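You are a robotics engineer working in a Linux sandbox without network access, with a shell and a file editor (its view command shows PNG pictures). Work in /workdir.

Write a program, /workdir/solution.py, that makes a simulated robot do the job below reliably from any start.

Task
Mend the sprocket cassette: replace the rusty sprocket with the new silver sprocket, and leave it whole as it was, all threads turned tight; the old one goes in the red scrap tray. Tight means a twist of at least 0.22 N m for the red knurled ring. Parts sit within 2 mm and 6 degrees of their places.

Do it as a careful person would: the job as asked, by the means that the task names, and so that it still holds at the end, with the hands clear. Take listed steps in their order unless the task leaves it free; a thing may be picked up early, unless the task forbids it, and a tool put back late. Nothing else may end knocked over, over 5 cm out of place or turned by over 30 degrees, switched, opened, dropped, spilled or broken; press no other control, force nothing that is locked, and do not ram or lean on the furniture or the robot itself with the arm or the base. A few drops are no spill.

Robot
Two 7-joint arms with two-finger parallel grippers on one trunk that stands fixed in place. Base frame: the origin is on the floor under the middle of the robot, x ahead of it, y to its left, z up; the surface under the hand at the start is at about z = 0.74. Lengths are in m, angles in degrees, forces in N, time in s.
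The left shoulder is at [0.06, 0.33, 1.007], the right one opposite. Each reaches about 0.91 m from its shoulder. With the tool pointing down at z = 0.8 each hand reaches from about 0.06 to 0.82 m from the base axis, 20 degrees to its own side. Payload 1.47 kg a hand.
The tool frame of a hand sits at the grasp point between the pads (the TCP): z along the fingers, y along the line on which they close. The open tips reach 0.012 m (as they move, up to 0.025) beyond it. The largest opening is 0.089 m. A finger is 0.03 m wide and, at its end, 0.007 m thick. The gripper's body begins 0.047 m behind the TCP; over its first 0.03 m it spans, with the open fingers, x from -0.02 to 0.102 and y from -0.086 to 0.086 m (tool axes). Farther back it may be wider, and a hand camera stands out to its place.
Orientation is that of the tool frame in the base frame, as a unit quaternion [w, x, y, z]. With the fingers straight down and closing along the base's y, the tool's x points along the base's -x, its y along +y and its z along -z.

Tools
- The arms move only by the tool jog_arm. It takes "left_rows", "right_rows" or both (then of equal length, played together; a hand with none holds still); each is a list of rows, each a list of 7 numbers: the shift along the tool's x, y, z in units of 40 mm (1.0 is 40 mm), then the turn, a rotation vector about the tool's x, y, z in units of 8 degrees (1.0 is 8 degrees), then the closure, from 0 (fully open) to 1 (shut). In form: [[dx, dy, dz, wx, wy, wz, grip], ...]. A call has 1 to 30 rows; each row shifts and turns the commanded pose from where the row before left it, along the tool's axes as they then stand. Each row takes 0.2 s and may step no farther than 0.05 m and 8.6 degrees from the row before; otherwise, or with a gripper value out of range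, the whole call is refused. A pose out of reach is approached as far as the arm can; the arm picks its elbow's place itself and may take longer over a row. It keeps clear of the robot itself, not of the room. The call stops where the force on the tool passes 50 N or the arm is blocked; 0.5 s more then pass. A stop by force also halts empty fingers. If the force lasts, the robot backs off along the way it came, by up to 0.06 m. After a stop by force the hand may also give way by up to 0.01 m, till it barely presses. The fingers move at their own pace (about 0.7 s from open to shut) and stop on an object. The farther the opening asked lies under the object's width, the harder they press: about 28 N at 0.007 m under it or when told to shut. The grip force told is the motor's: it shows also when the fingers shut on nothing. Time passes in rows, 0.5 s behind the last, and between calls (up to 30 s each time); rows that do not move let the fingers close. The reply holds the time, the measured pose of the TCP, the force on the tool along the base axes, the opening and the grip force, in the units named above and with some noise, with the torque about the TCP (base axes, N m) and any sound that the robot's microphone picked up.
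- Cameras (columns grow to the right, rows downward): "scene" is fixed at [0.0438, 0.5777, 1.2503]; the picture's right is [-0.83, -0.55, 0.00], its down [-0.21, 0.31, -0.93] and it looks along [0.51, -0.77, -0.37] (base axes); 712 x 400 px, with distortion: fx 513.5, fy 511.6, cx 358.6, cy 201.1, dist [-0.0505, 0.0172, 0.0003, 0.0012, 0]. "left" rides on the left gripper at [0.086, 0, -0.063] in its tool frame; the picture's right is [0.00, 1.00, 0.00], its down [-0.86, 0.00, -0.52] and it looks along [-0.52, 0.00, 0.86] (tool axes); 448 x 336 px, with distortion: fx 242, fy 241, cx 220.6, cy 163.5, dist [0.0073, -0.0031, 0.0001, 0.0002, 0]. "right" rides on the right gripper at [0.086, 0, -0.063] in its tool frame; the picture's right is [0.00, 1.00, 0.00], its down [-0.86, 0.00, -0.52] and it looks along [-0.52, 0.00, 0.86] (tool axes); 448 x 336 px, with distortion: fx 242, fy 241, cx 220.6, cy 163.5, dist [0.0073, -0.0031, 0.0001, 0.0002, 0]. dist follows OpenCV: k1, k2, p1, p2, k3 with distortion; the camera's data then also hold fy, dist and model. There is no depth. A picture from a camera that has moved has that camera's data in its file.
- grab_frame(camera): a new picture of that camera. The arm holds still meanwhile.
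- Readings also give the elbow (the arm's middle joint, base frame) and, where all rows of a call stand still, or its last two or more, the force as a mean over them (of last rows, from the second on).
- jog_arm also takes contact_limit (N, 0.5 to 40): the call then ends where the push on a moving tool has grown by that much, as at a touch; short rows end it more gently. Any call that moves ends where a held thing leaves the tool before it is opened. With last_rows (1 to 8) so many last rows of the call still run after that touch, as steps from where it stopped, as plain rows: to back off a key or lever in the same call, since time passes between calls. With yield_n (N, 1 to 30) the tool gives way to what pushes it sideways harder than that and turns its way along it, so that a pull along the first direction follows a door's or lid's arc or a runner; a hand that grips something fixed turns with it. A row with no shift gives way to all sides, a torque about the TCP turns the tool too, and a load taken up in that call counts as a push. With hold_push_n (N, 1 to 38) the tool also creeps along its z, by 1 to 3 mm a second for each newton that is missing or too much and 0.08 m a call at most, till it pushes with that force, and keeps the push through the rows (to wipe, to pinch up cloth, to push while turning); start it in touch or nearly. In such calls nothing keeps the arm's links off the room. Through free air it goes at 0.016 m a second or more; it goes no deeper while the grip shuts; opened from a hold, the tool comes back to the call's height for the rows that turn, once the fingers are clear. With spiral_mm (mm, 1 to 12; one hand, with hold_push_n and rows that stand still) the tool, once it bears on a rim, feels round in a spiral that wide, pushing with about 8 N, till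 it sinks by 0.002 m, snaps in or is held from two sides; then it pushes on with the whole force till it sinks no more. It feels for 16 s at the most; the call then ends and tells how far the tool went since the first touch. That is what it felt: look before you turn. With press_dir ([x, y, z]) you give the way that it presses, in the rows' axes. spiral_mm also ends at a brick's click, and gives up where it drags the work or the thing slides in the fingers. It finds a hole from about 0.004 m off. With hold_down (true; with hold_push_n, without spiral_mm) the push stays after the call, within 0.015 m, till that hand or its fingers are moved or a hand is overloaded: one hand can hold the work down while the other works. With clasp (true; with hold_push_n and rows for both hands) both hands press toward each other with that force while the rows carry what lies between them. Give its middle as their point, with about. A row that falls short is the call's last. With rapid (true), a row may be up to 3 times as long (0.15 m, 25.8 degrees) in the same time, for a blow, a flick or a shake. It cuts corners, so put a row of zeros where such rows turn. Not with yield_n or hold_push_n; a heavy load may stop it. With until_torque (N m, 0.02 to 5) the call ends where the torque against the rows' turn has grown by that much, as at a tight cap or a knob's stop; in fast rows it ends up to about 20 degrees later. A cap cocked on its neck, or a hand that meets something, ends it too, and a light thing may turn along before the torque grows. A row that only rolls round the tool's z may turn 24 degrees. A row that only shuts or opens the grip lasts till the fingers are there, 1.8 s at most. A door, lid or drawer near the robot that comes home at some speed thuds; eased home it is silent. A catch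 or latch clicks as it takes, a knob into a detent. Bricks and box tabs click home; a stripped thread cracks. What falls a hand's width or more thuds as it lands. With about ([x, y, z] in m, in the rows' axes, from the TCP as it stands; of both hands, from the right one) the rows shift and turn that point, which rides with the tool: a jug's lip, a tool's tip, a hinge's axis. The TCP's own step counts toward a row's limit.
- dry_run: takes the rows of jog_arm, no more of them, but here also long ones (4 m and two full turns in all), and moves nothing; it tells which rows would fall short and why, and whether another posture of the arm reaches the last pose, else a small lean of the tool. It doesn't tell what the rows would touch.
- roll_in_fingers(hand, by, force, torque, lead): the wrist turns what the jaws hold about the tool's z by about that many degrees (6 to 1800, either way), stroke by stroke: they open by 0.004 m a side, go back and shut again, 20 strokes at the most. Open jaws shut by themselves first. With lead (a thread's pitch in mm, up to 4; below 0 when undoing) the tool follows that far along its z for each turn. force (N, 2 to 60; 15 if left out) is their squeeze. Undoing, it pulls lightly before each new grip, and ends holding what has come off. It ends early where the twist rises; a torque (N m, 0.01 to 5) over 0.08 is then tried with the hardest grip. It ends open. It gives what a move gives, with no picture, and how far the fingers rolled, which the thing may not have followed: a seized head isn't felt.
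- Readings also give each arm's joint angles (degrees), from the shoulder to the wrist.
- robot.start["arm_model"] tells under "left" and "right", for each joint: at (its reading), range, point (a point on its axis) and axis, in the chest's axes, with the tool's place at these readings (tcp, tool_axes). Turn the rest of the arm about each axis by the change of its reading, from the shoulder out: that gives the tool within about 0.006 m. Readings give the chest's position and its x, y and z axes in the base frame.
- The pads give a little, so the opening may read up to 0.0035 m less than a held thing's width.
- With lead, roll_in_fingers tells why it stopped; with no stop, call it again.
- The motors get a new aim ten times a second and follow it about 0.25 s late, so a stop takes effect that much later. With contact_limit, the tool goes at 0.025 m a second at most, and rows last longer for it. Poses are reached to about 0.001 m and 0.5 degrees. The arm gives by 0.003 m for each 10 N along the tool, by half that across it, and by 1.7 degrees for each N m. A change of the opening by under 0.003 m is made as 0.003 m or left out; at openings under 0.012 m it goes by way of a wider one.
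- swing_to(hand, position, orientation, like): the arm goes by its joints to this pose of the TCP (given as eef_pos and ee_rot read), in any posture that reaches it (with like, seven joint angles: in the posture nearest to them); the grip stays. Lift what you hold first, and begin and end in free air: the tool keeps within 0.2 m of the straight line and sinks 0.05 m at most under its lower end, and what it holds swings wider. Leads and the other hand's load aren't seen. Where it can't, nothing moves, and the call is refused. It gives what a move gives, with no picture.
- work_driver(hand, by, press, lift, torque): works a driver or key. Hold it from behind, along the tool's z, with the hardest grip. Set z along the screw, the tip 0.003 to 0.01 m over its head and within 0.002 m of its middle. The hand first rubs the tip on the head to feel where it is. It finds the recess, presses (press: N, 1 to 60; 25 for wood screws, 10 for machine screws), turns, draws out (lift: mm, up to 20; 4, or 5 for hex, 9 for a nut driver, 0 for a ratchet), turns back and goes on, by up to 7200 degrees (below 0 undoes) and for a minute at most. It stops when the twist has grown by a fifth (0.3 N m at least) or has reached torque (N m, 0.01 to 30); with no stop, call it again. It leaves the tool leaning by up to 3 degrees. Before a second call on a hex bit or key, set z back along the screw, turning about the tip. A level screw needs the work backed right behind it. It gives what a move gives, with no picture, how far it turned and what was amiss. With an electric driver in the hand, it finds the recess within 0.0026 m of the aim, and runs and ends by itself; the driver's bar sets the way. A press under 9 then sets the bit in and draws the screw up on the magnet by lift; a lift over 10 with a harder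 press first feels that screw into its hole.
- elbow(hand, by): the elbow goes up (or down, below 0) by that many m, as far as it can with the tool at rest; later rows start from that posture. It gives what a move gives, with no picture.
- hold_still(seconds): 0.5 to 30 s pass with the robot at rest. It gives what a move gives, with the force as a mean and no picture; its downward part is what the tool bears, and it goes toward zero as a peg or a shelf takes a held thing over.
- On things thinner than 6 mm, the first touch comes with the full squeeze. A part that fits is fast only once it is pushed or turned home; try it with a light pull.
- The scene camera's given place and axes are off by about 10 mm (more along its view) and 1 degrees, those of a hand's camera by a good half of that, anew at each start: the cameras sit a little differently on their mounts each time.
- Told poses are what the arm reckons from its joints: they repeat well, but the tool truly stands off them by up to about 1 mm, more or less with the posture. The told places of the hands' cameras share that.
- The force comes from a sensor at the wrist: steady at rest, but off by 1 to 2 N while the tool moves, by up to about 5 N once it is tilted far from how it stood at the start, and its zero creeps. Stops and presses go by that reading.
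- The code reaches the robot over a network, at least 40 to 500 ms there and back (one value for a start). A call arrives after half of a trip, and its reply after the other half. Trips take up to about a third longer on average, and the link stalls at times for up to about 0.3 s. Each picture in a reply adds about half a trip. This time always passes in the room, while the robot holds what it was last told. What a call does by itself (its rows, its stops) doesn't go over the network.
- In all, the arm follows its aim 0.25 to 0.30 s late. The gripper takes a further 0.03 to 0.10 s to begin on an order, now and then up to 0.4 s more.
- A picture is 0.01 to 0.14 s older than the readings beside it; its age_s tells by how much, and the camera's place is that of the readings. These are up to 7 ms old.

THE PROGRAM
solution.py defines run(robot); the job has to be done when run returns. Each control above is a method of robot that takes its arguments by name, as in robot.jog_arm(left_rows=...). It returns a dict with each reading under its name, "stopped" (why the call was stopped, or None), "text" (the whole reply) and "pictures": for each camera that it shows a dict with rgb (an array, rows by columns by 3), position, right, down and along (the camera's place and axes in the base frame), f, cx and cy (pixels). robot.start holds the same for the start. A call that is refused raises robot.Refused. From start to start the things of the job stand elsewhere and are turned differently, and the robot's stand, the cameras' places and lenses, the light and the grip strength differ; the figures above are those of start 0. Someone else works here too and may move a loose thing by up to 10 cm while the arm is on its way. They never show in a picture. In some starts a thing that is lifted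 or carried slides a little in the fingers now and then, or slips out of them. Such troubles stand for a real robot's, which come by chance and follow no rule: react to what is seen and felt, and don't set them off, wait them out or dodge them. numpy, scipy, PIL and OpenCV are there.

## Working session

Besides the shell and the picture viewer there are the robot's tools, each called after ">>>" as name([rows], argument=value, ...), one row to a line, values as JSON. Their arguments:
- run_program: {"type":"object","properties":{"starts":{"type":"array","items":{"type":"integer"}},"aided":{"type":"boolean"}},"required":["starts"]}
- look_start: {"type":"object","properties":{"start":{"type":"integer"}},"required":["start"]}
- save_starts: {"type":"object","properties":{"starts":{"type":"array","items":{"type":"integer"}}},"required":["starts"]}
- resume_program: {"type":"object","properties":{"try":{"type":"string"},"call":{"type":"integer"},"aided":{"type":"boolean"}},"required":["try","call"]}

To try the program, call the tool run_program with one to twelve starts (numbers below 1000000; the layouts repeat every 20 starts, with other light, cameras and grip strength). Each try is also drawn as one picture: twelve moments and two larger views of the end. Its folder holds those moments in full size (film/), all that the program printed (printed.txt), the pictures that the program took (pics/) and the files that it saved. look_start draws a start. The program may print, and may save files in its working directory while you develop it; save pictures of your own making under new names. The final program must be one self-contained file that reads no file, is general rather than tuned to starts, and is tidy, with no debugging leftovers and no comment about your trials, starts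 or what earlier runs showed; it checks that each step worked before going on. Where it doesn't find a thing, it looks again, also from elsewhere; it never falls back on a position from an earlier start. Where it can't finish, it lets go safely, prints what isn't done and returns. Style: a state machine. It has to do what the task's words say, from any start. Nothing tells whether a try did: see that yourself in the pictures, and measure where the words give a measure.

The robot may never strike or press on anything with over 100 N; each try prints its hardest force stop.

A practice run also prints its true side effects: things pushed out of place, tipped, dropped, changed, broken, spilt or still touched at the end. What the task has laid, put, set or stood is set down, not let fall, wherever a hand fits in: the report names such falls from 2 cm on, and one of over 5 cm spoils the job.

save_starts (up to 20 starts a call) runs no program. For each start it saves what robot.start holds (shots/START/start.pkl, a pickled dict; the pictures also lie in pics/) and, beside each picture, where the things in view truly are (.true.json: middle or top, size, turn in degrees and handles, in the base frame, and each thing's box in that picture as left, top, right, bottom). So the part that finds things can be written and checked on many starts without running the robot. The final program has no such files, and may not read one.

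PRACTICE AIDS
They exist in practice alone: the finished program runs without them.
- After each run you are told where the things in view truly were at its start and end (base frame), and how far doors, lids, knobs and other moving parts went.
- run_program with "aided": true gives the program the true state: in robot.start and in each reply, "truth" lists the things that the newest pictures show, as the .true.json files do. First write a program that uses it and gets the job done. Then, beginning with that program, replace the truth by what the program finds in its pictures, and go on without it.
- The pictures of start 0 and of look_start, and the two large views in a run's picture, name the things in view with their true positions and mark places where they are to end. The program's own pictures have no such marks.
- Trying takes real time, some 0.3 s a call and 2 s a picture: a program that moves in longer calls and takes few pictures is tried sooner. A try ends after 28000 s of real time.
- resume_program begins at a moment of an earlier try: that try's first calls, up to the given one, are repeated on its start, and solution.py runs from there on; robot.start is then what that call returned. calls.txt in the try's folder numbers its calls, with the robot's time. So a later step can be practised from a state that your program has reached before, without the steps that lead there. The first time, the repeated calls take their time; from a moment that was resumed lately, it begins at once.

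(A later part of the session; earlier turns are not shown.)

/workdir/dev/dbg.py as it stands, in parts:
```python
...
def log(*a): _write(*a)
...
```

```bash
        log("   seen", part.name, seen.place * 1000, seen.yaw, seen.tilt, seen.quality)  #DBG
        if not part.oriented:
            part.oriented = True
            if dislike(yaw):
                return self.choose
        top = arm.touch(part, seen.place, part.grip_yaw(seen.yaw, yaw))
        if abs(top - seen.place[2]) > 0.003:
            arm.rise(top + 0.07)
            raise Trouble(f"the {part.name} is not where it was seen")
        arm.take(part, Sighting(seen.at_height(top, view.eye).place, turn_z(seen.yaw)))
        part.seen = self.fallen = None
        arm.feel(-0.012, limit=15.0)
        arm.rise(top + 0.06)
        arm.inspect_load()
        return self.choose

    def measure_camera(self, part):
        """Calibrate the helping arm's camera on a loose part."""
        arm, views, place = self.arm, [], part.seen.place
        low, high = arm.yaw_range(place)
        yaws = np.linspace(max(low, -100), min(high, 100), 3)
        arm.rise(self.high)
        for back, z, yaw in [(0.06, 0.2, yaws[0])] + [(0, 0.14, yaw) for yaw in yaws] + [(0.05, 0.16, yaws[2])]:
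            arm.move(arm.nearest(place + [-back, 0, z]), yaw)
            views.append(arm.look())
        try:
            arm.mount, axis, _ = calibrate(views, [(part, place[2])], place)
        except Trouble:
            self.search(part)
            raise
        arm.calibrated, part.seen.place = True, at(axis, place[2])

    def put(self, floor):
        """Set the held part down on a surface at that height, draw the hand back and look at it."""
        arm, part = self.arm, self.arm.load
        above = arm.place[2]
        arm.move(arm.aim - [0, 0, arm.held().place[2] - part.height - floor - 0.018], stride=0.02)
        arm.feel(0.026)
        seen = arm.held()
        log("   put", part.name, "over floor", (seen.place[2] - part.height - floor) * 1000, arm.force)  #DBG
        if abs(seen.place[2] - part.height - floor) > 0.006 + part.radius * math.sin(math.radians(seen.tilt)):
            arm.rise(above)
            raise Trouble(f"the {part.name} does not come down where it should")
        arm.open(part.width + 0.009)
        part.seen, part.oriented = Sighting(at(seen.place, floor + part.height), turn_z(seen.yaw)), True
        arm.move(part.seen.place + [0, 0, 0.07], stride=0.01)
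        view = arm.look()
        seen = part.find(view, part.seen.place, 0.015, [part.seen.place[2]], part.seen)
        log("   lies", seen and (seen.place * 1000, seen.yaw, seen.tilt, seen.quality), "expected", part.seen.place * 1000, part.seen.yaw)  #DBG
        return view, seen

    def lay_down(self):
        """Lay the held part on bare table, where the arm that needs it next can reach it."""
        arm, part = self.arm, self.part
        arms = self.arms if part is self.rusty or arm is not self.main else [arm]
        if not self.free_spots(arms):
            self.bare[:] = False
            for view in self.lookouts():
                self.map_table(view)
                if self.free_spots(arms):
                    break
            else:
                raise Trouble("there is no room on the table")
        spot = self.free_spots(arms)[0]
        self.travel(at(spot, self.table + 0.125), self.best_yaw(spot))
        patch = Grid(spot, 0.045, 0.003)
        bare, seen, _ = bare_table(arm.look(past_load=True), patch, self.table, arm.wood)
        log("   spot", spot, "seen", seen.mean(), "not bare", (seen & ~bare).mean())  #DBG
        if (seen & ~bare & (patch.distance(spot) < 0.045)).mean() > 0.03:
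            self.bare[:] = False
            raise Trouble("something lies on the chosen spot")
        self.put(self.table)
        return self.choose

    def scrap(self):
        """Set the rusty sprocket down in the middle of the tray."""
        arm = self.arm
        for height in (0.2, 0.13):
            middle, way = self.tray
            yaw = self.best_yaw(middle, lambda yaw: 6 * math.cos(math.radians(yaw - way)) ** 2)
            self.travel(at(middle, self.table + height), yaw)
            found = find_tray(arm.look(past_load=True), middle, self.table)
            log("   tray", found)  #DBG
            if found is None:
                found = next(filter(None, (find_tray(v, self.hub, self.table) for v in self.lookouts())), None)
            if found is None:
                raise Trouble("the scrap tray is not in sight")
            if found[2] or apart(found[0], middle) > 0.025 or height > 0.15:
                self.tray = found[:2]
            if apart(self.tray[0], middle) > 0.02 or height > 0.15 and not found[2]:
                raise Trouble("the scrap tray is not where it was")
        arm.move(at(self.tray[0] + arm.place[:2] - arm.held().place[:2], arm.place[2]))
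        view, seen = self.put(self.table + TRAY_FLOOR)
        if seen:
            round_it, visible = view.sample(view.project(circle(0.038) + at(seen.place, self.table + TRAY_FLOOR))[None])
            self.scrapped = (redness(round_it)[visible] > 0.4).mean() > 0.8
        if not self.scrapped:
            raise Trouble("the rusty sprocket is not seen in the tray")
        return self.choose

    # ------------------------------------------------------------ the end

    def finish(self):
        self.stow(self.main)
        print("The cassette is mended and the rusty sprocket lies in the scrap tray.")
        return None

    def give_up(self):
        """Set down what is held, take the hand away and tell what is left to do."""
        arm = self.arm
        for step in (self.lay_down, lambda: self.put(self.table), None):
            try:
                if step is None:
                    arm.open()
                    self.stow(arm)
                elif arm.load and arm.load not in self.stack:
                    self.part = arm.load
                    step()
            except (Trouble, self.robot.Refused) as trouble:
                print(trouble)
        left = ["the rusty sprocket is not in the scrap tray"] * (not self.scrapped)
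        left += [f"the {part.name} is not on the hub" for part in self.goal if part not in self.stack]
        left += ["the ring is not tightened"] * (not self.tight)
        print("Not done: " + "; ".join(left or ["the hand is not clear"]) + ".")
        return None


def run(robot):
    Repair(robot).run()
E
cat > dev/dbg.py <<'E'

import pickle, base64
TRUTH = {}
CLOCK = [0.0]
CALLS = [0]
RESUME = None
def _fmt(x):
    if isinstance(x, (float, np.floating)): return f"{x:.4f}".rstrip("0") if abs(x) < 1 else f"{x:.2f}"
    if isinstance(x, (list, tuple, np.ndarray)): return "[" + " ".join(_fmt(y) for y in x) + "]"
    return str(x)
def _write(*a):
    with open("log.txt", "a") as f: f.write(f"{CLOCK[0]:6.1f} " + " ".join(_fmt(x) for x in a) + "\n")
def log(*a): _write(*a)
def log_call(arm, reply, n, limits):
    skip = ('left_eef','left_ee_','right_eef','right_ee_','chest','left_elbow','right_elbow','time_s','left_ft','right_ft','left_torque','right_torque','left_finger','right_finger','left_joint a','right_joint a','left_mean','right_mean')
    t = [l for l in reply['text'].split('\n') if not l.startswith(skip) and 'joints allow' not in l and 'changed by as much' not in l]
    _write("      .", arm.side[0], f"#{CALLS[0]}", n, arm.place * 1000, arm.yaw, "off", ((arm.place - arm.aim) * 1000).round(1), "roll", round(arm.roll), "F", arm.force, "T", arm.torque, "gap", arm.gap * 1000, arm.squeeze, "STOP" if reply["stopped"] else "", " | ".join(t)[:300])
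    if any(w in reply['text'] for w in ('thud', 'crack', 'sound', 'left the')): _write("HEARD", " | ".join(t)[:300])
def log_truth(reply):
    out = []
    for x in reply.get("truth") or []:
        if not any(w in x["name"] for w in ("sprocket", "knurled", "red scrap")): continue
        old = TRUTH.get(x["name"]); TRUTH[x["name"]] = x
        if "centre" in x and (old is None or any(old.get(k) != x.get(k) for k in ("centre", "yaw", "tilt"))):
            out.append(f"{x['name']} {x['centre']} y{x.get('yaw')} t{x.get('tilt')}")
    _write("      PIC", CALLS[0], "; ".join(out))
_print = print
def print(*a):
    _write("PRINT", *a); _print(f"{CLOCK[0]:.0f}s", *a)
_PARTS = ("ring", "black", "gold", "rusty", "silver")
def _pack(job, x):
    if isinstance(x, Part): return ("@part", next(n for n in _PARTS if getattr(job, n) is x))
    if isinstance(x, Arm): return ("@arm", job.arms.index(x))
    if isinstance(x, Sighting): return ("@seen", x.place, x.axes, x.quality)
    if isinstance(x, Grid): return ("@grid", x.x, x.y, x.cell)
    if isinstance(x, list): return [_pack(job, y) for y in x]
    return x
def _unpack(job, x):
    if isinstance(x, list): return [_unpack(job, y) for y in x]
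    if isinstance(x, tuple) and isinstance(x[0], str):
        if x[0] == "@part": return getattr(job, x[1])
        if x[0] == "@arm": return job.arms[x[1]]
        if x[0] == "@seen": return Sighting(*x[1:])
        if x[0] == "@grid":
            g = Grid((0, 0), 0.01, 0.01); g.x, g.y, g.cell = x[1:]; return g
    return x
def _owners(job):
    yield "job", job, [k for k in vars(job) if k not in _PARTS + ("robot", "arms", "largest", "visits", "goal")]
    for n in _PARTS: yield n, getattr(job, n), [k for k in vars(getattr(job, n)) if k in ("seen", "oriented", "home_yaw", "flipped")]
    for a in job.arms: yield a.side, a, ["opening", "mount", "calibrated", "wood", "load", "grasp", "aim", "aim_axes"]
def log_state(job, state):
    if state.__name__ == "choose": return
    log("STATE", state.__name__, job.part.name if job.part else "", f"#{CALLS[0]}")
    data = {n: {k: _pack(job, getattr(o, k)) for k in keys} for n, o, keys in _owners(job)}
    data["calls"], data["state"] = CALLS[0], state.__name__
    pickle.dump(data, open(f"state_{CALLS[0]}.pkl", "wb"))
class _Counting:
    def __init__(self, robot): self._robot = robot
    def __getattr__(self, name):
        f = getattr(self._robot, name)
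        if name in ("start", "Refused"): return f
        def call(**k):
            CALLS[0] += 1
            r = f(**k); CLOCK[0] = r.get("time_s", CLOCK[0]); return r
        return call
def make_job(robot):
    job = Repair(_Counting(robot)); job.first = "choose"
    if RESUME:
        import zlib
        data = pickle.loads(zlib.decompress(base64.b64decode(RESUME))); CALLS[0] = data["calls"]
        for n, o, _ in _owners(job):
            for k, v in data[n].items(): setattr(o, k, _unpack(job, v))
        job.first = data["state"]
    return job
def run(robot):
    job = make_job(robot)
    if job.first == "note_loss": job.note_loss()
    job.run()
E
cat > dev/build.py <<'E'
import sys,re,zlib,base64
parts=['head','p1_vision','p2_outline','p2b_parts','p3_find','p4_arm','p5_job']
src=''.join(open(f'/workdir/dev/{p}.py').read().rstrip('\n')+'\n\n' for p in parts).rstrip()+'\n'
src=re.sub(r'\n{4,}','\n\n\n',src)
if 'final' in sys.argv: src=''.join(l for l in src.splitlines(True) if '#DBG' not in l)
else: src+=open('/workdir/dev/dbg.py').read()
for a in sys.argv[1:]:
    if a.startswith('resume='): src+='\nRESUME = %r\n'%base64.b64encode(zlib.compress(open(a[7:],'rb').read()))
    elif a.endswith('.py'): src+='\n'+open(a).read()
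compile(src,'solution.py','exec'); open('/workdir/solution.py','w').write(src); print(len(src.splitlines()),'lines')
E
cat > dev/sum.sh <<'E'
#!/bin/bash
# short digest of runs: sum.sh 014
for d in /workdir/runs/$1*; do echo "== $(basename $d) end $(tail -1 $d/log.txt | cut -c1-7) $(grep -m1 '  hub ' $d/log.txt | cut -c9-)"
grep -E 'PRINT|HEARD|NOT SEEN|pressed|spiralled' $d/log.txt | cut -c1-170 | head -${2:-14}
echo "   short: $(grep lowered $d/log.txt | awk '{printf "%s:%.1f ",$3,$NF}')"; done
E
chmod +x dev/sum.sh; python3 dev/build.py; python3 -m pyflakes solution.py 2>&1 | head; nproc; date
```

```text
1424 lines
python3.13: No module named pyflakes
2
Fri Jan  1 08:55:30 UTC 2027
```

>>> run_program(starts=[0,2,16,1,3,4,5,6,7,8,9,10], aided=true)

```text
start 0: the program ran to its end; ended at 639 s after 443 calls; force stops 0; side effects: none; picture: runs/014_start0/film.png
truly, at the start (base frame, m): new silver sprocket middle [0.504, 0.053, 0.766], turned -73.0 degrees; gold sprocket middle [0.53, -0.07, 0.879], turned -90.0 degrees; black sprocket middle [0.53, -0.07, 0.884], turned -90.0 degrees; red knurled ring middle [0.53, -0.07, 0.888], turned -90.0 degrees; rusty sprocket middle [0.53, -0.07, 0.874], turned -90.0 degrees; scrap tray top [0.445, -0.216, 0.744], turned -64.0 degrees; sprocket board middle [0.518, 0.137, 0.754], turned -73.0 degrees; red scrap tray middle [0.445, -0.216, 0.752], turned -64.0 degrees; red peg cap middle [0.505, 0.318, 0.763], turned -90.0 degrees; brass striker ring middle [0.551, 0.318, 0.763], turned -90.0 degrees; red peg cap middle [0.505, 0.37, 0.763], turned -90.0 degrees
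truly, at the end (base frame, m): new silver sprocket middle [0.53, -0.07, 0.874], turned -90.0 degrees; gold sprocket middle [0.53, -0.07, 0.879], turned -90.0 degrees; black sprocket middle [0.53, -0.07, 0.884], turned -91.0 degrees; red knurled ring middle [0.53, -0.07, 0.888], turned 22.0 degrees; rusty sprocket middle [0.446, -0.216, 0.746], turned -46.0 degrees; scrap tray top [0.445, -0.216, 0.744], turned -64.0 degrees; red peg cap middle [0.505, 0.37, 0.763], turned -90.0 degrees; red peg cap middle [0.505, 0.318, 0.763], turned -90.0 degrees; brass striker ring middle [0.551, 0.37, 0.763], turned -90.0 degrees; red scrap tray middle [0.445, -0.216, 0.752], turned -64.0 degrees; brass striker ring middle [0.551, 0.318, 0.763], turned -90.0 degrees
639s The cassette is mended and the rusty sprocket lies in the scrap tray.

start 2: the program ran to its end; ended at 275 s after 164 calls; force stops 0; side effects: none; picture: runs/014_start2/film.png
truly, at the start (base frame, m): new silver sprocket middle [0.543, 0.233, 0.766], turned -99.0 degrees; gold sprocket middle [0.58, 0.08, 0.879], turned -90.0 degrees; black sprocket middle [0.58, 0.08, 0.884], turned -90.0 degrees; red knurled ring middle [0.58, 0.08, 0.888], turned -90.0 degrees; rusty sprocket middle [0.58, 0.08, 0.874], turned -90.0 degrees; scrap tray top [0.56, -0.144, 0.744], turned -99.0 degrees; red scrap tray middle [0.56, -0.144, 0.752], turned -99.0 degrees
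truly, at the end (base frame, m): new silver sprocket middle [0.543, 0.233, 0.766], turned -99.0 degrees; gold sprocket middle [0.435, 0.236, 0.742], turned -139.0 degrees; black sprocket middle [0.444, 0.144, 0.742], turned 166.0 degrees; red knurled ring middle [0.444, 0.017, 0.746], turned 132.0 degrees; rusty sprocket middle [0.352, 0.136, 0.742], turned -120.0 degrees; scrap tray top [0.56, -0.144, 0.744], turned -99.0 degrees
252s the left arm did not get where it was sent
252s the left arm did not get where it was sent
253s the left arm did not get where it was sent
254s the left arm did not get where it was sent
255s the left arm did not get where it was sent
256s the left arm did not get where it was sent
257s the left arm did not get where it was sent
257s the left arm did not get where it was sent
275s Not done: the rusty sprocket is not in the scrap tray; the silver sprocket is not on the hub; the gold sprocket is not on the hub; the black sprocket is not on the hub; the red ring is not on the hub; the ring is not tightened.

start 16: the program ran to its end; ended at 1730 s after 1340 calls; force stops 0; side effects: none; picture: runs/014_start16/film.png
truly, at the start (base frame, m): new silver sprocket middle [0.63, 0.215, 0.766], turned -78.0 degrees; gold sprocket middle [0.68, 0.08, 0.879], turned -90.0 degrees; black sprocket middle [0.68, 0.08, 0.884], turned -90.0 degrees; red knurled ring middle [0.68, 0.08, 0.888], turned -90.0 degrees; rusty sprocket middle [0.68, 0.08, 0.874], turned -90.0 degrees; scrap tray top [0.692, -0.122, 0.744], turned -95.0 degrees
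truly, at the end (base frame, m): new silver sprocket middle [0.68, 0.08, 0.874], turned -90.0 degrees; gold sprocket middle [0.68, 0.08, 0.879], turned -91.0 degrees; black sprocket middle [0.68, 0.08, 0.884], turned -91.0 degrees; red knurled ring middle [0.68, 0.08, 0.888], turned 138.0 degrees; rusty sprocket middle [0.69, -0.122, 0.746], turned -152.0 degrees; scrap tray top [0.692, -0.122, 0.744], turned -95.0 degrees
854s the ring is not tight yet
1080s the ring is not tight yet
1327s the ring is not tight yet
1590s the ring is not tight yet
1730s The cassette is mended and the rusty sprocket lies in the scrap tray.

start 1: the program ran to its end; ended at 466 s after 281 calls; force stops 0; side effects: none; picture: runs/014_start1/film.png
truly, at the start (base frame, m): new silver sprocket middle [0.611, 0.237, 0.766], turned -91.0 degrees; gold sprocket middle [0.68, 0.08, 0.879], turned -90.0 degrees; black sprocket middle [0.68, 0.08, 0.884], turned -90.0 degrees; red knurled ring middle [0.68, 0.08, 0.888], turned -90.0 degrees; rusty sprocket middle [0.68, 0.08, 0.874], turned -90.0 degrees; scrap tray top [0.572, -0.088, 0.744], turned -89.0 degrees; red scrap tray middle [0.572, -0.088, 0.752], turned -89.0 degrees
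truly, at the end (base frame, m): new silver sprocket middle [0.68, 0.08, 0.874], turned -90.0 degrees; gold sprocket middle [0.68, 0.08, 0.879], turned -90.0 degrees; black sprocket middle [0.68, 0.08, 0.884], turned -90.0 degrees; rusty sprocket middle [0.572, -0.089, 0.746], turned -135.0 degrees; scrap tray top [0.572, -0.088, 0.744], turned -89.0 degrees
427s the red ring slipped out of the fingers
455s the red ring slipped out of the fingers
461s the red ring lies out of reach
461s the red ring lies out of reach
461s the red ring lies out of reach
461s the red ring lies out of reach
461s the red ring lies out of reach
461s the red ring lies out of reach
466s Not done: the red ring is not on the hub; the ring is not tightened.

start 3: the program ran to its end; ended at 821 s after 484 calls; force stops 0; side effects: none; picture: runs/014_start3/film.png
truly, at the start (base frame, m): new silver sprocket middle [0.365, 0.118, 0.766], turned -98.0 degrees; gold sprocket middle [0.48, -0.02, 0.879], turned -90.0 degrees; black sprocket middle [0.48, -0.02, 0.884], turned -90.0 degrees; red knurled ring middle [0.48, -0.02, 0.888], turned -90.0 degrees; rusty sprocket middle [0.48, -0.02, 0.874], turned -90.0 degrees; scrap tray top [0.437, -0.208, 0.744], turned -79.0 degrees; red scrap tray middle [0.437, -0.208, 0.752], turned -79.0 degrees; sprocket board middle [0.413, 0.188, 0.754], turned -98.0 degrees
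truly, at the end (base frame, m): new silver sprocket middle [0.48, -0.02, 0.874], turned -90.0 degrees; gold sprocket middle [0.48, -0.02, 0.879], turned -91.0 degrees; black sprocket middle [0.48, -0.02, 0.884], turned -91.0 degrees; red knurled ring middle [0.48, -0.02, 0.888], turned -3.0 degrees; rusty sprocket middle [0.436, -0.207, 0.746], turned -58.0 degrees; scrap tray top [0.437, -0.208, 0.744], turned -79.0 degrees; red peg cap middle [0.455, 0.42, 0.763], turned -90.0 degrees; red peg cap middle [0.455, 0.368, 0.763], turned -90.0 degrees; brass striker ring middle [0.501, 0.42, 0.763], turned -90.0 degrees; brass striker ring middle [0.501, 0.368, 0.763], turned -90.0 degrees; dome board middle [0.517, 0.394, 0.752], turned -90.0 degrees; sprocket board middle [0.413, 0.188, 0.754], turned -98.0 degrees; red scrap tray middle [0.437, -0.208, 0.752], turned -79.0 degrees; bell dome middle [0.565, 0.394, 0.765], turned -90.0 degrees
821s The cassette is mended and the rusty sprocket lies in the scrap tray.

start 4: the program ran to its end; ended at 235 s after 130 calls; force stops 0; side effects: none; picture: runs/014_start4/film.png
truly, at the start (base frame, m): new silver sprocket middle [0.463, 0.231, 0.766], turned -102.0 degrees; gold sprocket middle [0.48, 0.08, 0.879], turned -90.0 degrees; black sprocket middle [0.48, 0.08, 0.884], turned -90.0 degrees; red knurled ring middle [0.48, 0.08, 0.888], turned -90.0 degrees; rusty sprocket middle [0.48, 0.08, 0.874], turned -90.0 degrees; scrap tray top [0.373, -0.001, 0.744], turned -56.0 degrees; red scrap tray middle [0.373, -0.001, 0.752], turned -56.0 degrees; cassette leaflet middle [0.768, -0.008, 0.873], turned -84.0 degrees
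truly, at the end (base frame, m): 
157s the red ring does not come down where it should
168s the red ring does not come down where it should
175s the red ring does not come down where it should
182s the red ring does not come down where it should
189s the red ring does not come down where it should
196s the red ring does not come down where it should
203s the red ring does not come down where it should
210s the red ring does not come down where it should
216s the red ring does not come down where it should
223s the red ring does not come down where it should
235s Not done: the rusty sprocket is not in the scrap tray; the silver sprocket is not on the hub; the red ring is not on the hub; the ring is not tightened.

start 5: the program ran to its end; ended at 603 s after 394 calls; force stops 0; side effects: none; picture: runs/014_start5/film.png
truly, at the start (base frame, m): new silver sprocket middle [0.499, 0.057, 0.766], turned -92.0 degrees; gold sprocket middle [0.53, -0.07, 0.879], turned -90.0 degrees; black sprocket middle [0.53, -0.07, 0.884], turned -90.0 degrees; red knurled ring middle [0.53, -0.07, 0.888], turned -90.0 degrees; rusty sprocket middle [0.53, -0.07, 0.874], turned -90.0 degrees; scrap tray top [0.485, -0.285, 0.744], turned -122.0 degrees; sprocket board middle [0.54, 0.131, 0.754], turned -92.0 degrees; red peg cap middle [0.505, 0.318, 0.763], turned -90.0 degrees; red scrap tray middle [0.485, -0.285, 0.752], turned -122.0 degrees; brass striker ring middle [0.551, 0.318, 0.763], turned -90.0 degrees; red peg cap middle [0.505, 0.37, 0.763], turned -90.0 degrees
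truly, at the end (base frame, m): new silver sprocket middle [0.53, -0.069, 0.874], turned -90.0 degrees; gold sprocket middle [0.53, -0.07, 0.879], turned -90.0 degrees; black sprocket middle [0.53, -0.07, 0.884], turned -90.0 degrees; red knurled ring middle [0.53, -0.07, 0.888], turned 23.0 degrees; rusty sprocket middle [0.485, -0.286, 0.746], turned -85.0 degrees; scrap tray top [0.485, -0.285, 0.744], turned -122.0 degrees; red peg cap middle [0.505, 0.37, 0.763], turned -90.0 degrees; red peg cap middle [0.505, 0.318, 0.763], turned -90.0 degrees; red scrap tray middle [0.485, -0.285, 0.752], turned -122.0 degrees; brass striker ring middle [0.551, 0.37, 0.763], turned -90.0 degrees; brass striker ring middle [0.551, 0.318, 0.763], turned -90.0 degrees
234s the rusty sprocket sticks on the hub
248s the rusty sprocket sticks on the hub
603s The cassette is mended and the rusty sprocket lies in the scrap tray.

start 6: the program ran to its end; ended at 657 s after 476 calls; force stops 0; side effects: none; picture: runs/014_start6/film.png
truly, at the start (base frame, m): new silver sprocket middle [0.472, 0.051, 0.766], turned -60.0 degrees; gold sprocket middle [0.53, -0.07, 0.879], turned -90.0 degrees; black sprocket middle [0.53, -0.07, 0.884], turned -90.0 degrees; red knurled ring middle [0.53, -0.07, 0.888], turned -90.0 degrees; rusty sprocket middle [0.53, -0.07, 0.874], turned -90.0 degrees; scrap tray top [0.537, -0.231, 0.744], turned -100.0 degrees; sprocket board middle [0.466, 0.136, 0.754], turned -60.0 degrees; red peg cap middle [0.505, 0.318, 0.763], turned -90.0 degrees; brass striker ring middle [0.551, 0.318, 0.763], turned -90.0 degrees; red peg cap middle [0.505, 0.37, 0.763], turned -90.0 degrees
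truly, at the end (base frame, m): new silver sprocket middle [0.53, -0.069, 0.874], turned -90.0 degrees; gold sprocket middle [0.53, -0.069, 0.879], turned -90.0 degrees; black sprocket middle [0.53, -0.069, 0.884], turned -90.0 degrees; red knurled ring middle [0.53, -0.07, 0.888], turned 11.0 degrees; rusty sprocket middle [0.538, -0.231, 0.746], turned -98.0 degrees; scrap tray top [0.537, -0.231, 0.744], turned -100.0 degrees; red peg cap middle [0.505, 0.37, 0.763], turned -90.0 degrees; red peg cap middle [0.505, 0.318, 0.763], turned -90.0 degrees; brass striker ring middle [0.551, 0.37, 0.763], turned -90.0 degrees; brass striker ring middle [0.551, 0.318, 0.763], turned -90.0 degrees
195s the gold sprocket slipped out of the fingers
657s The cassette is mended and the rusty sprocket lies in the scrap tray.

start 7: the program ran to its end; ended at 844 s after 645 calls; force stops 0; side effects: none; picture: runs/014_start7/film.png
truly, at the start (base frame, m): new silver sprocket middle [0.579, 0.105, 0.766], turned -103.0 degrees; gold sprocket middle [0.58, -0.02, 0.879], turned -90.0 degrees; black sprocket middle [0.58, -0.02, 0.884], turned -90.0 degrees; red knurled ring middle [0.58, -0.02, 0.888], turned -90.0 degrees; rusty sprocket middle [0.58, -0.02, 0.874], turned -90.0 degrees; scrap tray top [0.538, -0.169, 0.744], turned -106.0 degrees; sprocket board middle [0.633, 0.171, 0.754], turned -103.0 degrees; red peg cap middle [0.555, 0.368, 0.763], turned -90.0 degrees
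truly, at the end (base frame, m): new silver sprocket middle [0.58, -0.019, 0.874], turned -90.0 degrees; gold sprocket middle [0.58, -0.02, 0.879], turned -91.0 degrees; black sprocket middle [0.58, -0.02, 0.884], turned -91.0 degrees; red knurled ring middle [0.58, -0.02, 0.888], turned 52.0 degrees; rusty sprocket middle [0.536, -0.168, 0.746], turned -12.0 degrees; scrap tray top [0.538, -0.169, 0.744], turned -106.0 degrees; red peg cap middle [0.555, 0.42, 0.763], turned -90.0 degrees; red peg cap middle [0.555, 0.368, 0.763], turned -90.0 degrees
738s the ring is not tight yet
844s The cassette is mended and the rusty sprocket lies in the scrap tray.

start 8: the program ran to its end; ended at 647 s after 413 calls; force stops 0; side effects: none; picture: runs/014_start8/film.png
truly, at the start (base frame, m): new silver sprocket middle [0.55, 0.197, 0.766], turned -65.0 degrees; gold sprocket middle [0.63, 0.08, 0.879], turned -90.0 degrees; black sprocket middle [0.63, 0.08, 0.884], turned -90.0 degrees; red knurled ring middle [0.63, 0.08, 0.888], turned -90.0 degrees; rusty sprocket middle [0.63, 0.08, 0.874], turned -90.0 degrees; scrap tray top [0.513, -0.038, 0.744], turned -58.0 degrees; red scrap tray middle [0.513, -0.038, 0.752], turned -58.0 degrees
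truly, at the end (base frame, m): new silver sprocket middle [0.63, 0.08, 0.874], turned -90.0 degrees; gold sprocket middle [0.63, 0.08, 0.879], turned -90.0 degrees; black sprocket middle [0.63, 0.08, 0.884], turned -89.0 degrees; red knurled ring middle [0.63, 0.08, 0.888], turned 97.0 degrees; rusty sprocket middle [0.512, -0.052, 0.746], turned -115.0 degrees; scrap tray top [0.512, -0.051, 0.744], turned -59.0 degrees
413s the red ring is not where it was seen
432s the fingers do not get round the red ring
647s The cassette is mended and the rusty sprocket lies in the scrap tray.

start 9: the program ran to its end; ended at 634 s after 395 calls; force stops 0; side effects: none; picture: runs/014_start9/film.png
truly, at the start (base frame, m): new silver sprocket middle [0.571, 0.212, 0.766], turned -90.0 degrees; gold sprocket middle [0.58, 0.08, 0.879], turned -90.0 degrees; black sprocket middle [0.58, 0.08, 0.884], turned -90.0 degrees; red knurled ring middle [0.58, 0.08, 0.888], turned -90.0 degrees; rusty sprocket middle [0.58, 0.08, 0.874], turned -90.0 degrees; scrap tray top [0.553, -0.106, 0.744], turned -76.0 degrees; red scrap tray middle [0.553, -0.106, 0.752], turned -76.0 degrees; sprocket board middle [0.609, 0.288, 0.754], turned -90.0 degrees; red peg cap middle [0.555, 0.468, 0.763], turned -90.0 degrees; brass striker ring middle [0.601, 0.468, 0.763], turned -90.0 degrees
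truly, at the end (base frame, m): new silver sprocket middle [0.58, 0.08, 0.874], turned -90.0 degrees; gold sprocket middle [0.58, 0.08, 0.879], turned -90.0 degrees; black sprocket middle [0.58, 0.08, 0.884], turned -90.0 degrees; red knurled ring middle [0.58, 0.08, 0.888], turned 97.0 degrees; rusty sprocket middle [0.549, -0.107, 0.746], turned -127.0 degrees; scrap tray top [0.553, -0.106, 0.744], turned -76.0 degrees
633s The cassette is mended and the rusty sprocket lies in the scrap tray.

start 10: the program ran to its end; ended at 219 s after 146 calls; force stops 0; side effects: none; picture: runs/014_start10/film.png
truly, at the start (base frame, m): new silver sprocket middle [0.6, 0.127, 0.766], turned -100.0 degrees; gold sprocket middle [0.63, -0.02, 0.879], turned -90.0 degrees; black sprocket middle [0.63, -0.02, 0.884], turned -90.0 degrees; red knurled ring middle [0.63, -0.02, 0.888], turned -90.0 degrees; rusty sprocket middle [0.63, -0.02, 0.874], turned -90.0 degrees; scrap tray top [0.667, -0.208, 0.744], turned -80.0 degrees
truly, at the end (base frame, m): new silver sprocket middle [0.6, 0.127, 0.766], turned -100.0 degrees; gold sprocket middle [0.63, -0.02, 0.879], turned -90.0 degrees; black sprocket middle [0.63, -0.02, 0.884], turned -90.0 degrees; red knurled ring middle [0.63, -0.02, 0.888], turned -90.0 degrees; rusty sprocket middle [0.63, -0.02, 0.874], turned -90.0 degrees; scrap tray top [0.667, -0.208, 0.744], turned -80.0 degrees
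24s the pictures of the red ring do not agree
46s the pictures of the red ring do not agree
67s the pictures of the red ring do not agree
91s the pictures of the red ring do not agree
113s the pictures of the red ring do not agree
136s the pictures of the red ring do not agree
171s the pictures of the red ring do not agree
206s the pictures of the red ring do not agree
218s Not done: the rusty sprocket is not in the scrap tray; the silver sprocket is not on the hub; the ring is not tightened.
```

```bash
cd /workdir; dev/sum.sh 014 8; cat > dev/lg.sh <<'E'
#!/bin/bash
# lg.sh run from to [all]
if [ -n "$4" ]; then cat /workdir/runs/$1/log.txt; else grep -v '  \. [lr] ' /workdir/runs/$1/log.txt | grep -v ' notch \| raw z'; fi | awk -v a=$2 -v b=$3 '$1>=a && $1<=b' | cut -c1-${W:-230}
E
chmod +x dev/lg.sh
```

```text
== 014_start0 end  639.2    hub [530.63 -69.65] top 894.95 phase 0.175
 639.2 PRINT The cassette is mended and the rusty sprocket lies in the scrap tray.
   short: silver:0.4 gold:0.2 black:-0.2 red:0.1 
== 014_start1 end  466.0    hub [679.50 79.70] top 894.14 phase -0.2471
 427.3 HEARD heard: thud | stopped in row 6 (left hand): the held thing left the tool; the commanded pose is now the measured one
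 427.3 PRINT the red ring slipped out of the fingers
 454.9 HEARD heard: thud | stopped in row 4 (left hand): the held thing left the tool; the commanded pose is now the measured one
 454.9 PRINT the red ring slipped out of the fingers
 456.3 HEARD heard: thud
 461.0 PRINT the red ring lies out of reach
 461.0 PRINT the red ring lies out of reach
 461.0 PRINT the red ring lies out of reach
   short: silver:0.4 gold:0.4 black:0.3 
== 014_start10 end  218.4  
  23.9 PRINT the pictures of the red ring do not agree
  45.7 PRINT the pictures of the red ring do not agree
  67.4 PRINT the pictures of the red ring do not agree
  91.4 PRINT the pictures of the red ring do not agree
 113.2 PRINT the pictures of the red ring do not agree
 135.6 PRINT the pictures of the red ring do not agree
 170.9 PRINT the pictures of the red ring do not agree
 206.0 PRINT the pictures of the red ring do not agree
   short: 
== 014_start16 end 1729.7    hub [679.98 79.65] top 895.14 phase -0.2083
 343.9    pressed 6.84
 362.8    spiralled 0.6409 [-0.2382 -0.5526 -18.36]
 401.7    pressed 4.19
 410.2    spiralled 0.5805 [0.6085 -0.8867 -13.42]
 853.5 PRINT the ring is not tight yet
1079.8 PRINT the ring is not tight yet
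1327.3 PRINT the ring is not tight yet
1589.6 PRINT the ring is not tight yet
   short: silver:9.7 gold:6.7 black:-0.1 red:0.2 
== 014_start2 end  275.4    hub [580.02 79.75] top 895.15 phase 0.0763
 251.5 PRINT the left arm did not get where it was sent
 252.3 PRINT the left arm did not get where it was sent
 253.2 PRINT the left arm did not get where it was sent
 254.0 PRINT the left arm did not get where it was sent
 254.9 PRINT the left arm did not get where it was sent
 255.7 PRINT the left arm did not get where it was sent
 256.6 PRINT the left arm did not get where it was sent
 257.4 PRINT the left arm did not get where it was sent
   short: 
== 014_start3 end  821.1    hub [480.02 -19.75] top 894.94 phase 0.1312
 331.0    pressed 11.04
 351.0    spiralled -0.1688 [1.04 0.4215 -19.17]
 395.4    pressed 1.85
 405.3    spiralled -0.8476 [-0.1896 0.2447 -14.85]
 821.1 PRINT The cassette is mended and the rusty sprocket lies in the scrap tray.
   short: silver:12.8 gold:8.2 black:-0.3 red:-0.1 
== 014_start4 end  235.3    hub [480.51 80.82] top 895.33 phase 0.6611
 156.7 PRINT the red ring does not come down where it should
 168.0 PRINT the red ring does not come down where it should
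 174.9 PRINT the red ring does not come down where it should
 181.8 PRINT the red ring does not come down where it should
 188.7 PRINT the red ring does not come down where it should
 195.6 PRINT the red ring does not come down where it should
 202.6 PRINT the red ring does not come down where it should
 209.5 PRINT the red ring does not come down where it should
   short: 
== 014_start5 end  602.9    hub [529.68 -70.15] top 895.13 phase -0.0881
 233.6 PRINT the rusty sprocket sticks on the hub
 248.1 PRINT the rusty sprocket sticks on the hub
 602.9 PRINT The cassette is mended and the rusty sprocket lies in the scrap tray.
   short: silver:0.3 gold:0.0 black:-0.1 red:0.1 
== 014_start6 end  657.0    hub [529.87 -70.61] top 894.75 phase 0.0357
 195.0 HEARD heard: thud | stopped in row 8 (right hand): the held thing left the tool; the commanded pose is now the measured one
 195.0 PRINT the gold sprocket slipped out of the fingers
 292.1    pressed 4.58
 310.2    spiralled -0.1261 [0.6002 -0.4596 -19.12]
 347.4    pressed 0.7331
 383.1    pressed -0.2836
 657.0 PRINT The cassette is mended and the rusty sprocket lies in the scrap tray.
   short: silver:8.6 gold:2.5 black:1.7 red:-0.3 
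== 014_start7 end  843.7    hub [581.25 -20.78] top 895.04 phase -0.2581
 278.7    pressed 7.28
 297.1    spiralled -0.7253 [-0.0294 -0.3276 -19.73]
 737.7 PRINT the ring is not tight yet
 843.7 PRINT The cassette is mended and the rusty sprocket lies in the scrap tray.
   short: silver:10.9 gold:0.1 black:-0.2 red:-0.0 
== 014_start8 end  646.8    hub [630.04 79.87] top 894.74 phase 0.233
 282.1    pressed 6.79
 300.8    spiralled 0.591 [0.5421 -0.2626 -18.41]
 382.2    pressed 3.15
 390.2    spiralled 2.72 [-8.61 1.10 -6.25]
 413.4 PRINT the red ring is not where it was seen
 431.8 PRINT the fingers do not get round the red ring
 456.6    pressed 2.90
 467.0    spiralled -2.60 [-0.9098 -0.4867 -6.60]
   short: silver:10.9 gold:0.2 black:3.5 red:2.9 
== 014_start9 end  633.4    hub [579.54 80.11] top 894.53 phase -0.1624
 305.2    pressed 9.41
 310.6    spiralled -0.0868 [1.42 -0.5434 -19.09]
 350.7    pressed 2.31
 356.2    spiralled -0.295 [0.5752 -0.0715 -14.30]
 633.4 PRINT The cassette is mended and the rusty sprocket lies in the scrap tray.
   short: silver:11.9 gold:4.4 black:0.0 red:-0.1 
```

```bash
cd /workdir; echo START2; W=260 dev/lg.sh 014_start2 236 254 all | grep -v notch; echo START4; dev/lg.sh 014_start4 0 60 | head -12;  W=200 dev/lg.sh 014_start4 135 170 all; echo START10; W=330 dev/lg.sh 014_start10 0 50
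```

```text
START2
 236.2       . l #135 9 [579.60 80.30 942.40] 30.27 off [-0.4 0.6 1.30] roll -104 F [0. 0.1 0.2] T [-0.01 0.01 -0.01] gap 65.30 0.  
 238.1       . l #136 1 [579.70 80.30 941.50] 30.27 off [-0.3 0.6 0.4] roll -104 F [0.2 0. 0.2] T [0.01 0.04 0.] gap 42.00 0.  
 239.3       . l #137 3 [579.70 80.00 906.60] 30.27 off [-0.3 0.3 -0.2] roll -103 F [0. 0.1 0.3] T [-0.02 0.01 -0.01] gap 42.00 0.1  
 241.0       . l #138 7 [579.80 79.90 900.80] 30.38 off [-0.2 0.2 7.00] roll -102 F [-0.2 0.2 0.9] T [-0.01 0. 0.] gap 42.00 0.1 STOP 
 241.0    touch rusty sprocket found-expected -0.0206
 242.0       . l #139 2 [579.70 79.90 903.10] 30.38 off [-0.1 0. 0.3] roll -102 F [-0.2 0. 0.4] T [-0.01 -0.02 -0.01] gap 42.30 0.1  
 243.3       . l #140 1 [579.70 79.90 903.00] 30.38 off [-0.1 0. 0.2] roll -102 F [-0.3 0. 0.4] T [0. -0.03 -0.01] gap 71.20 0.  
 244.9       . l #141 5 [579.80 79.70 893.30] 30.38 off [-0.2 -0. -0.7] roll -102 F [0. 0.2 0.] T [-0.03 0.01 0.] gap 71.20 0.1  
 246.0       . l #142 1 [579.80 79.80 893.60] 30.38 off [-0.2 0.1 -0.4] roll -102 F [-0.1 0.2 0.6] T [0. 0.01 -0.01] gap 58.80 27.60  
 248.4       . l #143 9 [580.00 80.20 912.30] 30.27 off [-0. 0.5 0.3] roll -103 F [0.2 0. 0.1] T [-0.01 0.05 -0.02] gap 58.80 27.80  
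 249.5       . l #144 2 [580.00 80.30 940.50] 30.27 off [-0. 0.6 -0.6] roll -104 F [0.3 0.1 0.1] T [-0.02 0.05 0.] gap 58.80 27.90  
 249.5       PIC 145 rusty sprocket [0.58, 0.08, 0.922] y-90.0 t1
 249.5    raw z 0.4177
 249.5    in hand rusty sprocket offset [-0.0406 -0.1136 16.39] moved [-0.1284 -0.0239 0.0835] 1.72 tilt [-0.268 0.3472] q 0.9651 at [0.5801 0.0802 0.9241]
 249.5    hub yaw 270.08
 249.5 STATE scrap rusty sprocket #145
 251.5       . l #146 8 [570.10 -46.90 941.20] 55.95 off [5.70 74.80 0.1] roll -58 F [-0.1 0. 0.1] T [0.01 -0.01 -0.01] gap 58.80 27.70  left hand out of reach, approached as far as the arm can: row 5 (row 5: joint 1 at its end (1 is at the shoulder); short by
 251.5 PRINT the left arm did not get where it was sent
 251.5 STATE scrap rusty sprocket #146
 252.3       . l #147 4 [569.70 -47.40 940.90] 55.95 off [5.30 74.30 -0.2] roll -58 F [0.1 -0.1 0.] T [0.03 0.03 -0.01] gap 58.80 28.50  left hand out of reach, approached as far as the arm can: row 1 (row 1: joint 1 at its end (1 is at the shoulder); short by
 252.3 PRINT the left arm did not get where it was sent
 252.3 STATE scrap rusty sprocket #147
 253.2       . l #148 4 [569.70 -47.30 940.90] 55.95 off [5.30 74.40 -0.2] roll -58 F [0.1 -0.2 0.] T [0.02 0.02 -0.01] gap 58.80 28.60  left hand out of reach, approached as far as the arm can: row 1 (row 1: joint 1 at its end (1 is at the shoulder); short by
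 253.2 PRINT the left arm did not get where it was sent
 253.2 STATE scrap rusty sprocket #148
 254.0       . l #149 4 [569.70 -47.30 940.90] 55.95 off [5.30 74.40 -0.2] roll -58 F [0. -0.3 0.] T [0.04 0.01 -0.01] gap 58.80 27.50  left hand out of reach, approached as far as the arm can: row 1 (row 1: joint 1 at its end (1 is at the shoulder); short by 
 254.0 PRINT the left arm did not get where it was sent
 254.0 STATE scrap rusty sprocket #149
START4
   0.0 STATE find_cassette  #0
   6.0       PIC 3 new silver sprocket [0.463, 0.231, 0.766] y-102.0 t0; gold sprocket [0.48, 0.08, 0.879] y-90.0 t0; black sprocket [0.48, 0.08, 0.884] y-90.0 t0; red knurled ring [0.48, 0.08, 0.888] y-90.0 t0; rusty sprocket [0.
   6.0    guess [0.4735 0.0735] ring [0.4795 0.0771 0.9021] 0.8167
   6.0 STATE measure_cassette  #3
   8.0       PIC 5 
   9.8       PIC 7 
  13.1       PIC 10 
  16.4       PIC 13 
  19.6       PIC 16 
  21.5       PIC 18 
  21.5    calibrated [0.0569 -1.42 0.9277 -2.52 -1.06 10.13 0.9633 3.72 -0.1504 1.64] [[0.4189 0.3409 0.645 0.5624 0.244 0.6102] [0.4906 0.3896 0.5184 0.5874 0.2729 0.4854]]
  29.3    touch red ring found-expected 0.728
 136.7       . l #76 11 [480.40 80.50 916.30] 58.00 off [0.4 -0.3 0.3] roll -112 F [0.4 -0.2 -0.2] T [0.02 0.04 0.01] gap 50.20 0.  
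 138.0       . l #77 2 [480.60 80.50 913.80] 58.31 off [0.1 -0.3 -0.5] roll -112 F [0.2 0. -0.1] T [0. 0.01 0.01] gap 50.20 0.  
 139.2       . l #78 1 [480.40 80.70 914.00] 58.31 off [-0.1 -0.1 -0.3] roll -112 F [-2.20 0.7 0.7] T [0.09 0.11 0.01] gap 39.10 28.10  
 142.2       . l #79 11 [480.70 80.40 915.20] 306.00 off [0.2 -0.4 0.2] roll 113 F [-2.20 1.70 0.] T [-0.01 0.07 0.] gap 39.10 27.70  
 144.2       . l #80 6 [481.30 81.00 927.50] 305.74 off [0.8 0.2 0.5] roll 113 F [0.1 0. -0.5] T [0.01 0. -0.01] gap 39.10 28.30  
 145.4       . l #81 2 [481.00 80.60 947.10] 305.74 off [0.5 -0.2 0.8] roll 114 F [0.2 0.1 -0.4] T [-0.02 0.02 0.01] gap 39.10 27.80  
 145.4       PIC 82 red knurled ring [0.481, 0.08, 0.927] y-2.0 t1
 145.4    raw z 0.335
 145.4    in hand red ring offset [-0.8341 0.3372 13.40] moved [0.8853 -0.8417 0.067] 2.23 tilt [0.0619 1.06] q 0.8684 at [0.4817 0.0802 0.9337]
 145.4 STATE lay_down red ring #82
 148.2       . l #83 7 [361.00 172.80 942.00] 338.10 off [0.5 -0. 0.7] roll 133 F [0.4 -0.5 -0.4] T [0.09 0.04 0.01] gap 39.10 27.70  
 149.8       . l #84 4 [360.30 172.70 867.00] 338.10 off [-0.2 -0.1 1.30] roll 132 F [0.3 0.2 -0.3] T [-0.02 0.04 0.02] gap 39.10 27.80  
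 149.8       PIC 85 red knurled ring [0.36, 0.172, 0.847] y31.0 t1
 149.8    spot [0.3605 0.1728] seen 0.9417 not bare 0.
 151.8       . l #86 6 [361.10 173.20 812.10] 338.10 off [0.6 0.4 28.80] roll 131 F [0.3 -0.2 0.] T [0.04 0.04 0.01] gap 39.10 28.50  left hand out of reach, approached as far as the arm can: row 4 (r
 155.2       . l #87 13 [360.60 173.00 799.00] 338.10 off [-0.5 -0.3 12.90] roll 131 F [0. -0.1 -0.3] T [0.01 0. 0.01] gap 39.10 27.80  
 155.2    put red ring over floor 32.47 [0. -0.1 -0.3]
 156.7       . l #88 3 [361.00 173.20 867.60] 338.10 off [0.4 0.2 0.6] roll 131 F [0.4 -0.2 -0.6] T [0.03 0.05 0.] gap 39.10 28.20  
 156.7 PRINT the red ring does not come down where it should
 156.7 STATE lay_down red ring #88
 158.1       . l #89 3 [360.30 173.40 942.00] 338.10 off [-0.3 0.4 0.7] roll 131 F [0.4 -0.4 -0.6] T [0.07 0.05 0.] gap 39.10 27.80  
 159.5       . l #90 3 [360.90 172.70 941.60] 350.48 off [0.4 -0.1 0.3] roll 143 F [0.1 0. -0.3] T [0.01 0.01 0.] gap 39.10 28.20  
 161.1       . l #91 4 [360.40 172.60 865.80] 350.36 off [-0.1 -0.2 0.1] roll 143 F [0.1 -0.2 -0.3] T [0.04 0.02 0.] gap 39.10 28.30  
 161.1       PIC 92 red knurled ring [0.36, 0.173, 0.846] y43.0 t1
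 161.1    spot [0.3605 0.1728] seen 0.9542 not bare 0.
 163.1       . l #93 6 [360.60 173.20 809.90] 350.36 off [0.1 0.4 25.40] roll 143 F [0.3 -0.1 0.] T [0.02 0.04 0.01] gap 39.10 27.20  left hand out of reach, approached as far as the arm can: row 4 (r
 166.6       . l #94 13 [360.80 173.10 809.10] 350.36 off [0.3 -0.2 25.20] roll 143 F [0. -0.2 -0.1] T [0.03 -0.02 0.] gap 39.10 28.50  
 166.6    put red ring over floor 42.57 [0. -0.2 -0.1]
 168.0       . l #95 3 [360.40 172.90 866.10] 350.36 off [-0.4 -0.2 0.3] roll 143 F [0.1 0.1 -0.3] T [-0.02 0.01 0.] gap 39.10 28.10  
 168.0 PRINT the red ring does not come down where it should
 168.0 STATE lay_down red ring #95
 168.0       PIC 96 red knurled ring [0.36, 0.173, 0.846] y43.0 t0
 168.0    spot [0.3605 0.1728] seen 0.9657 not bare 0.
START10
   0.0 STATE find_cassette  #0
   6.6       PIC 3 new silver sprocket [0.6, 0.127, 0.766] y-100.0 t0; gold sprocket [0.63, -0.02, 0.879] y-90.0 t0; black sprocket [0.63, -0.02, 0.884] y-90.0 t0; red knurled ring [0.63, -0.02, 0.888] y-90.0 t0; rusty sprocket [0.63, -0.02, 0.874] y-90.0 t0; red scrap tray [0.667, -0.208, 0.752] y-80.0 t0; sprocket board [0.65,
   6.6    guess [0.6325 -0.0165] ring [0.6271 -0.018 0.9108] 0.775
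   6.6 STATE measure_cassette  #3
   9.2       PIC 5 
  11.4       PIC 7 
  14.8       PIC 10 
  18.4       PIC 13 
  21.9       PIC 16 
  23.9       PIC 18 
  23.9    calibrated [0.1346 -0.1211 -0.6385 -0.972 -7.54 11.05 3.46 -2.17 0.172 -1.14] [[0.161 0.1917 0.225 0.2331 0.1692 0.1497] [0.2106 0.1779 0.1489 0.1608 0.1841 0.2103]]
  23.9 PRINT the pictures of the red ring do not agree
  23.9 STATE measure_cassette  #18
  30.8       PIC 21 
  33.0       PIC 23 
  36.7       PIC 26 
  40.2       PIC 29 
  43.7       PIC 32 
  45.7       PIC 34 
  45.7    calibrated [2.23 0.6552 3.46 -0.7507 -10.78 23.93 3.32 -1.73 -9.74 4.12] [[0.1591 0.1037 0.1598 0.106 0.1333 0.1229] [0.284 0.1456 0.259 0.2493 0.267 0.2208]]
  45.7 PRINT the pictures of the red ring do not agree
  45.7 STATE measure_cassette  #34
```

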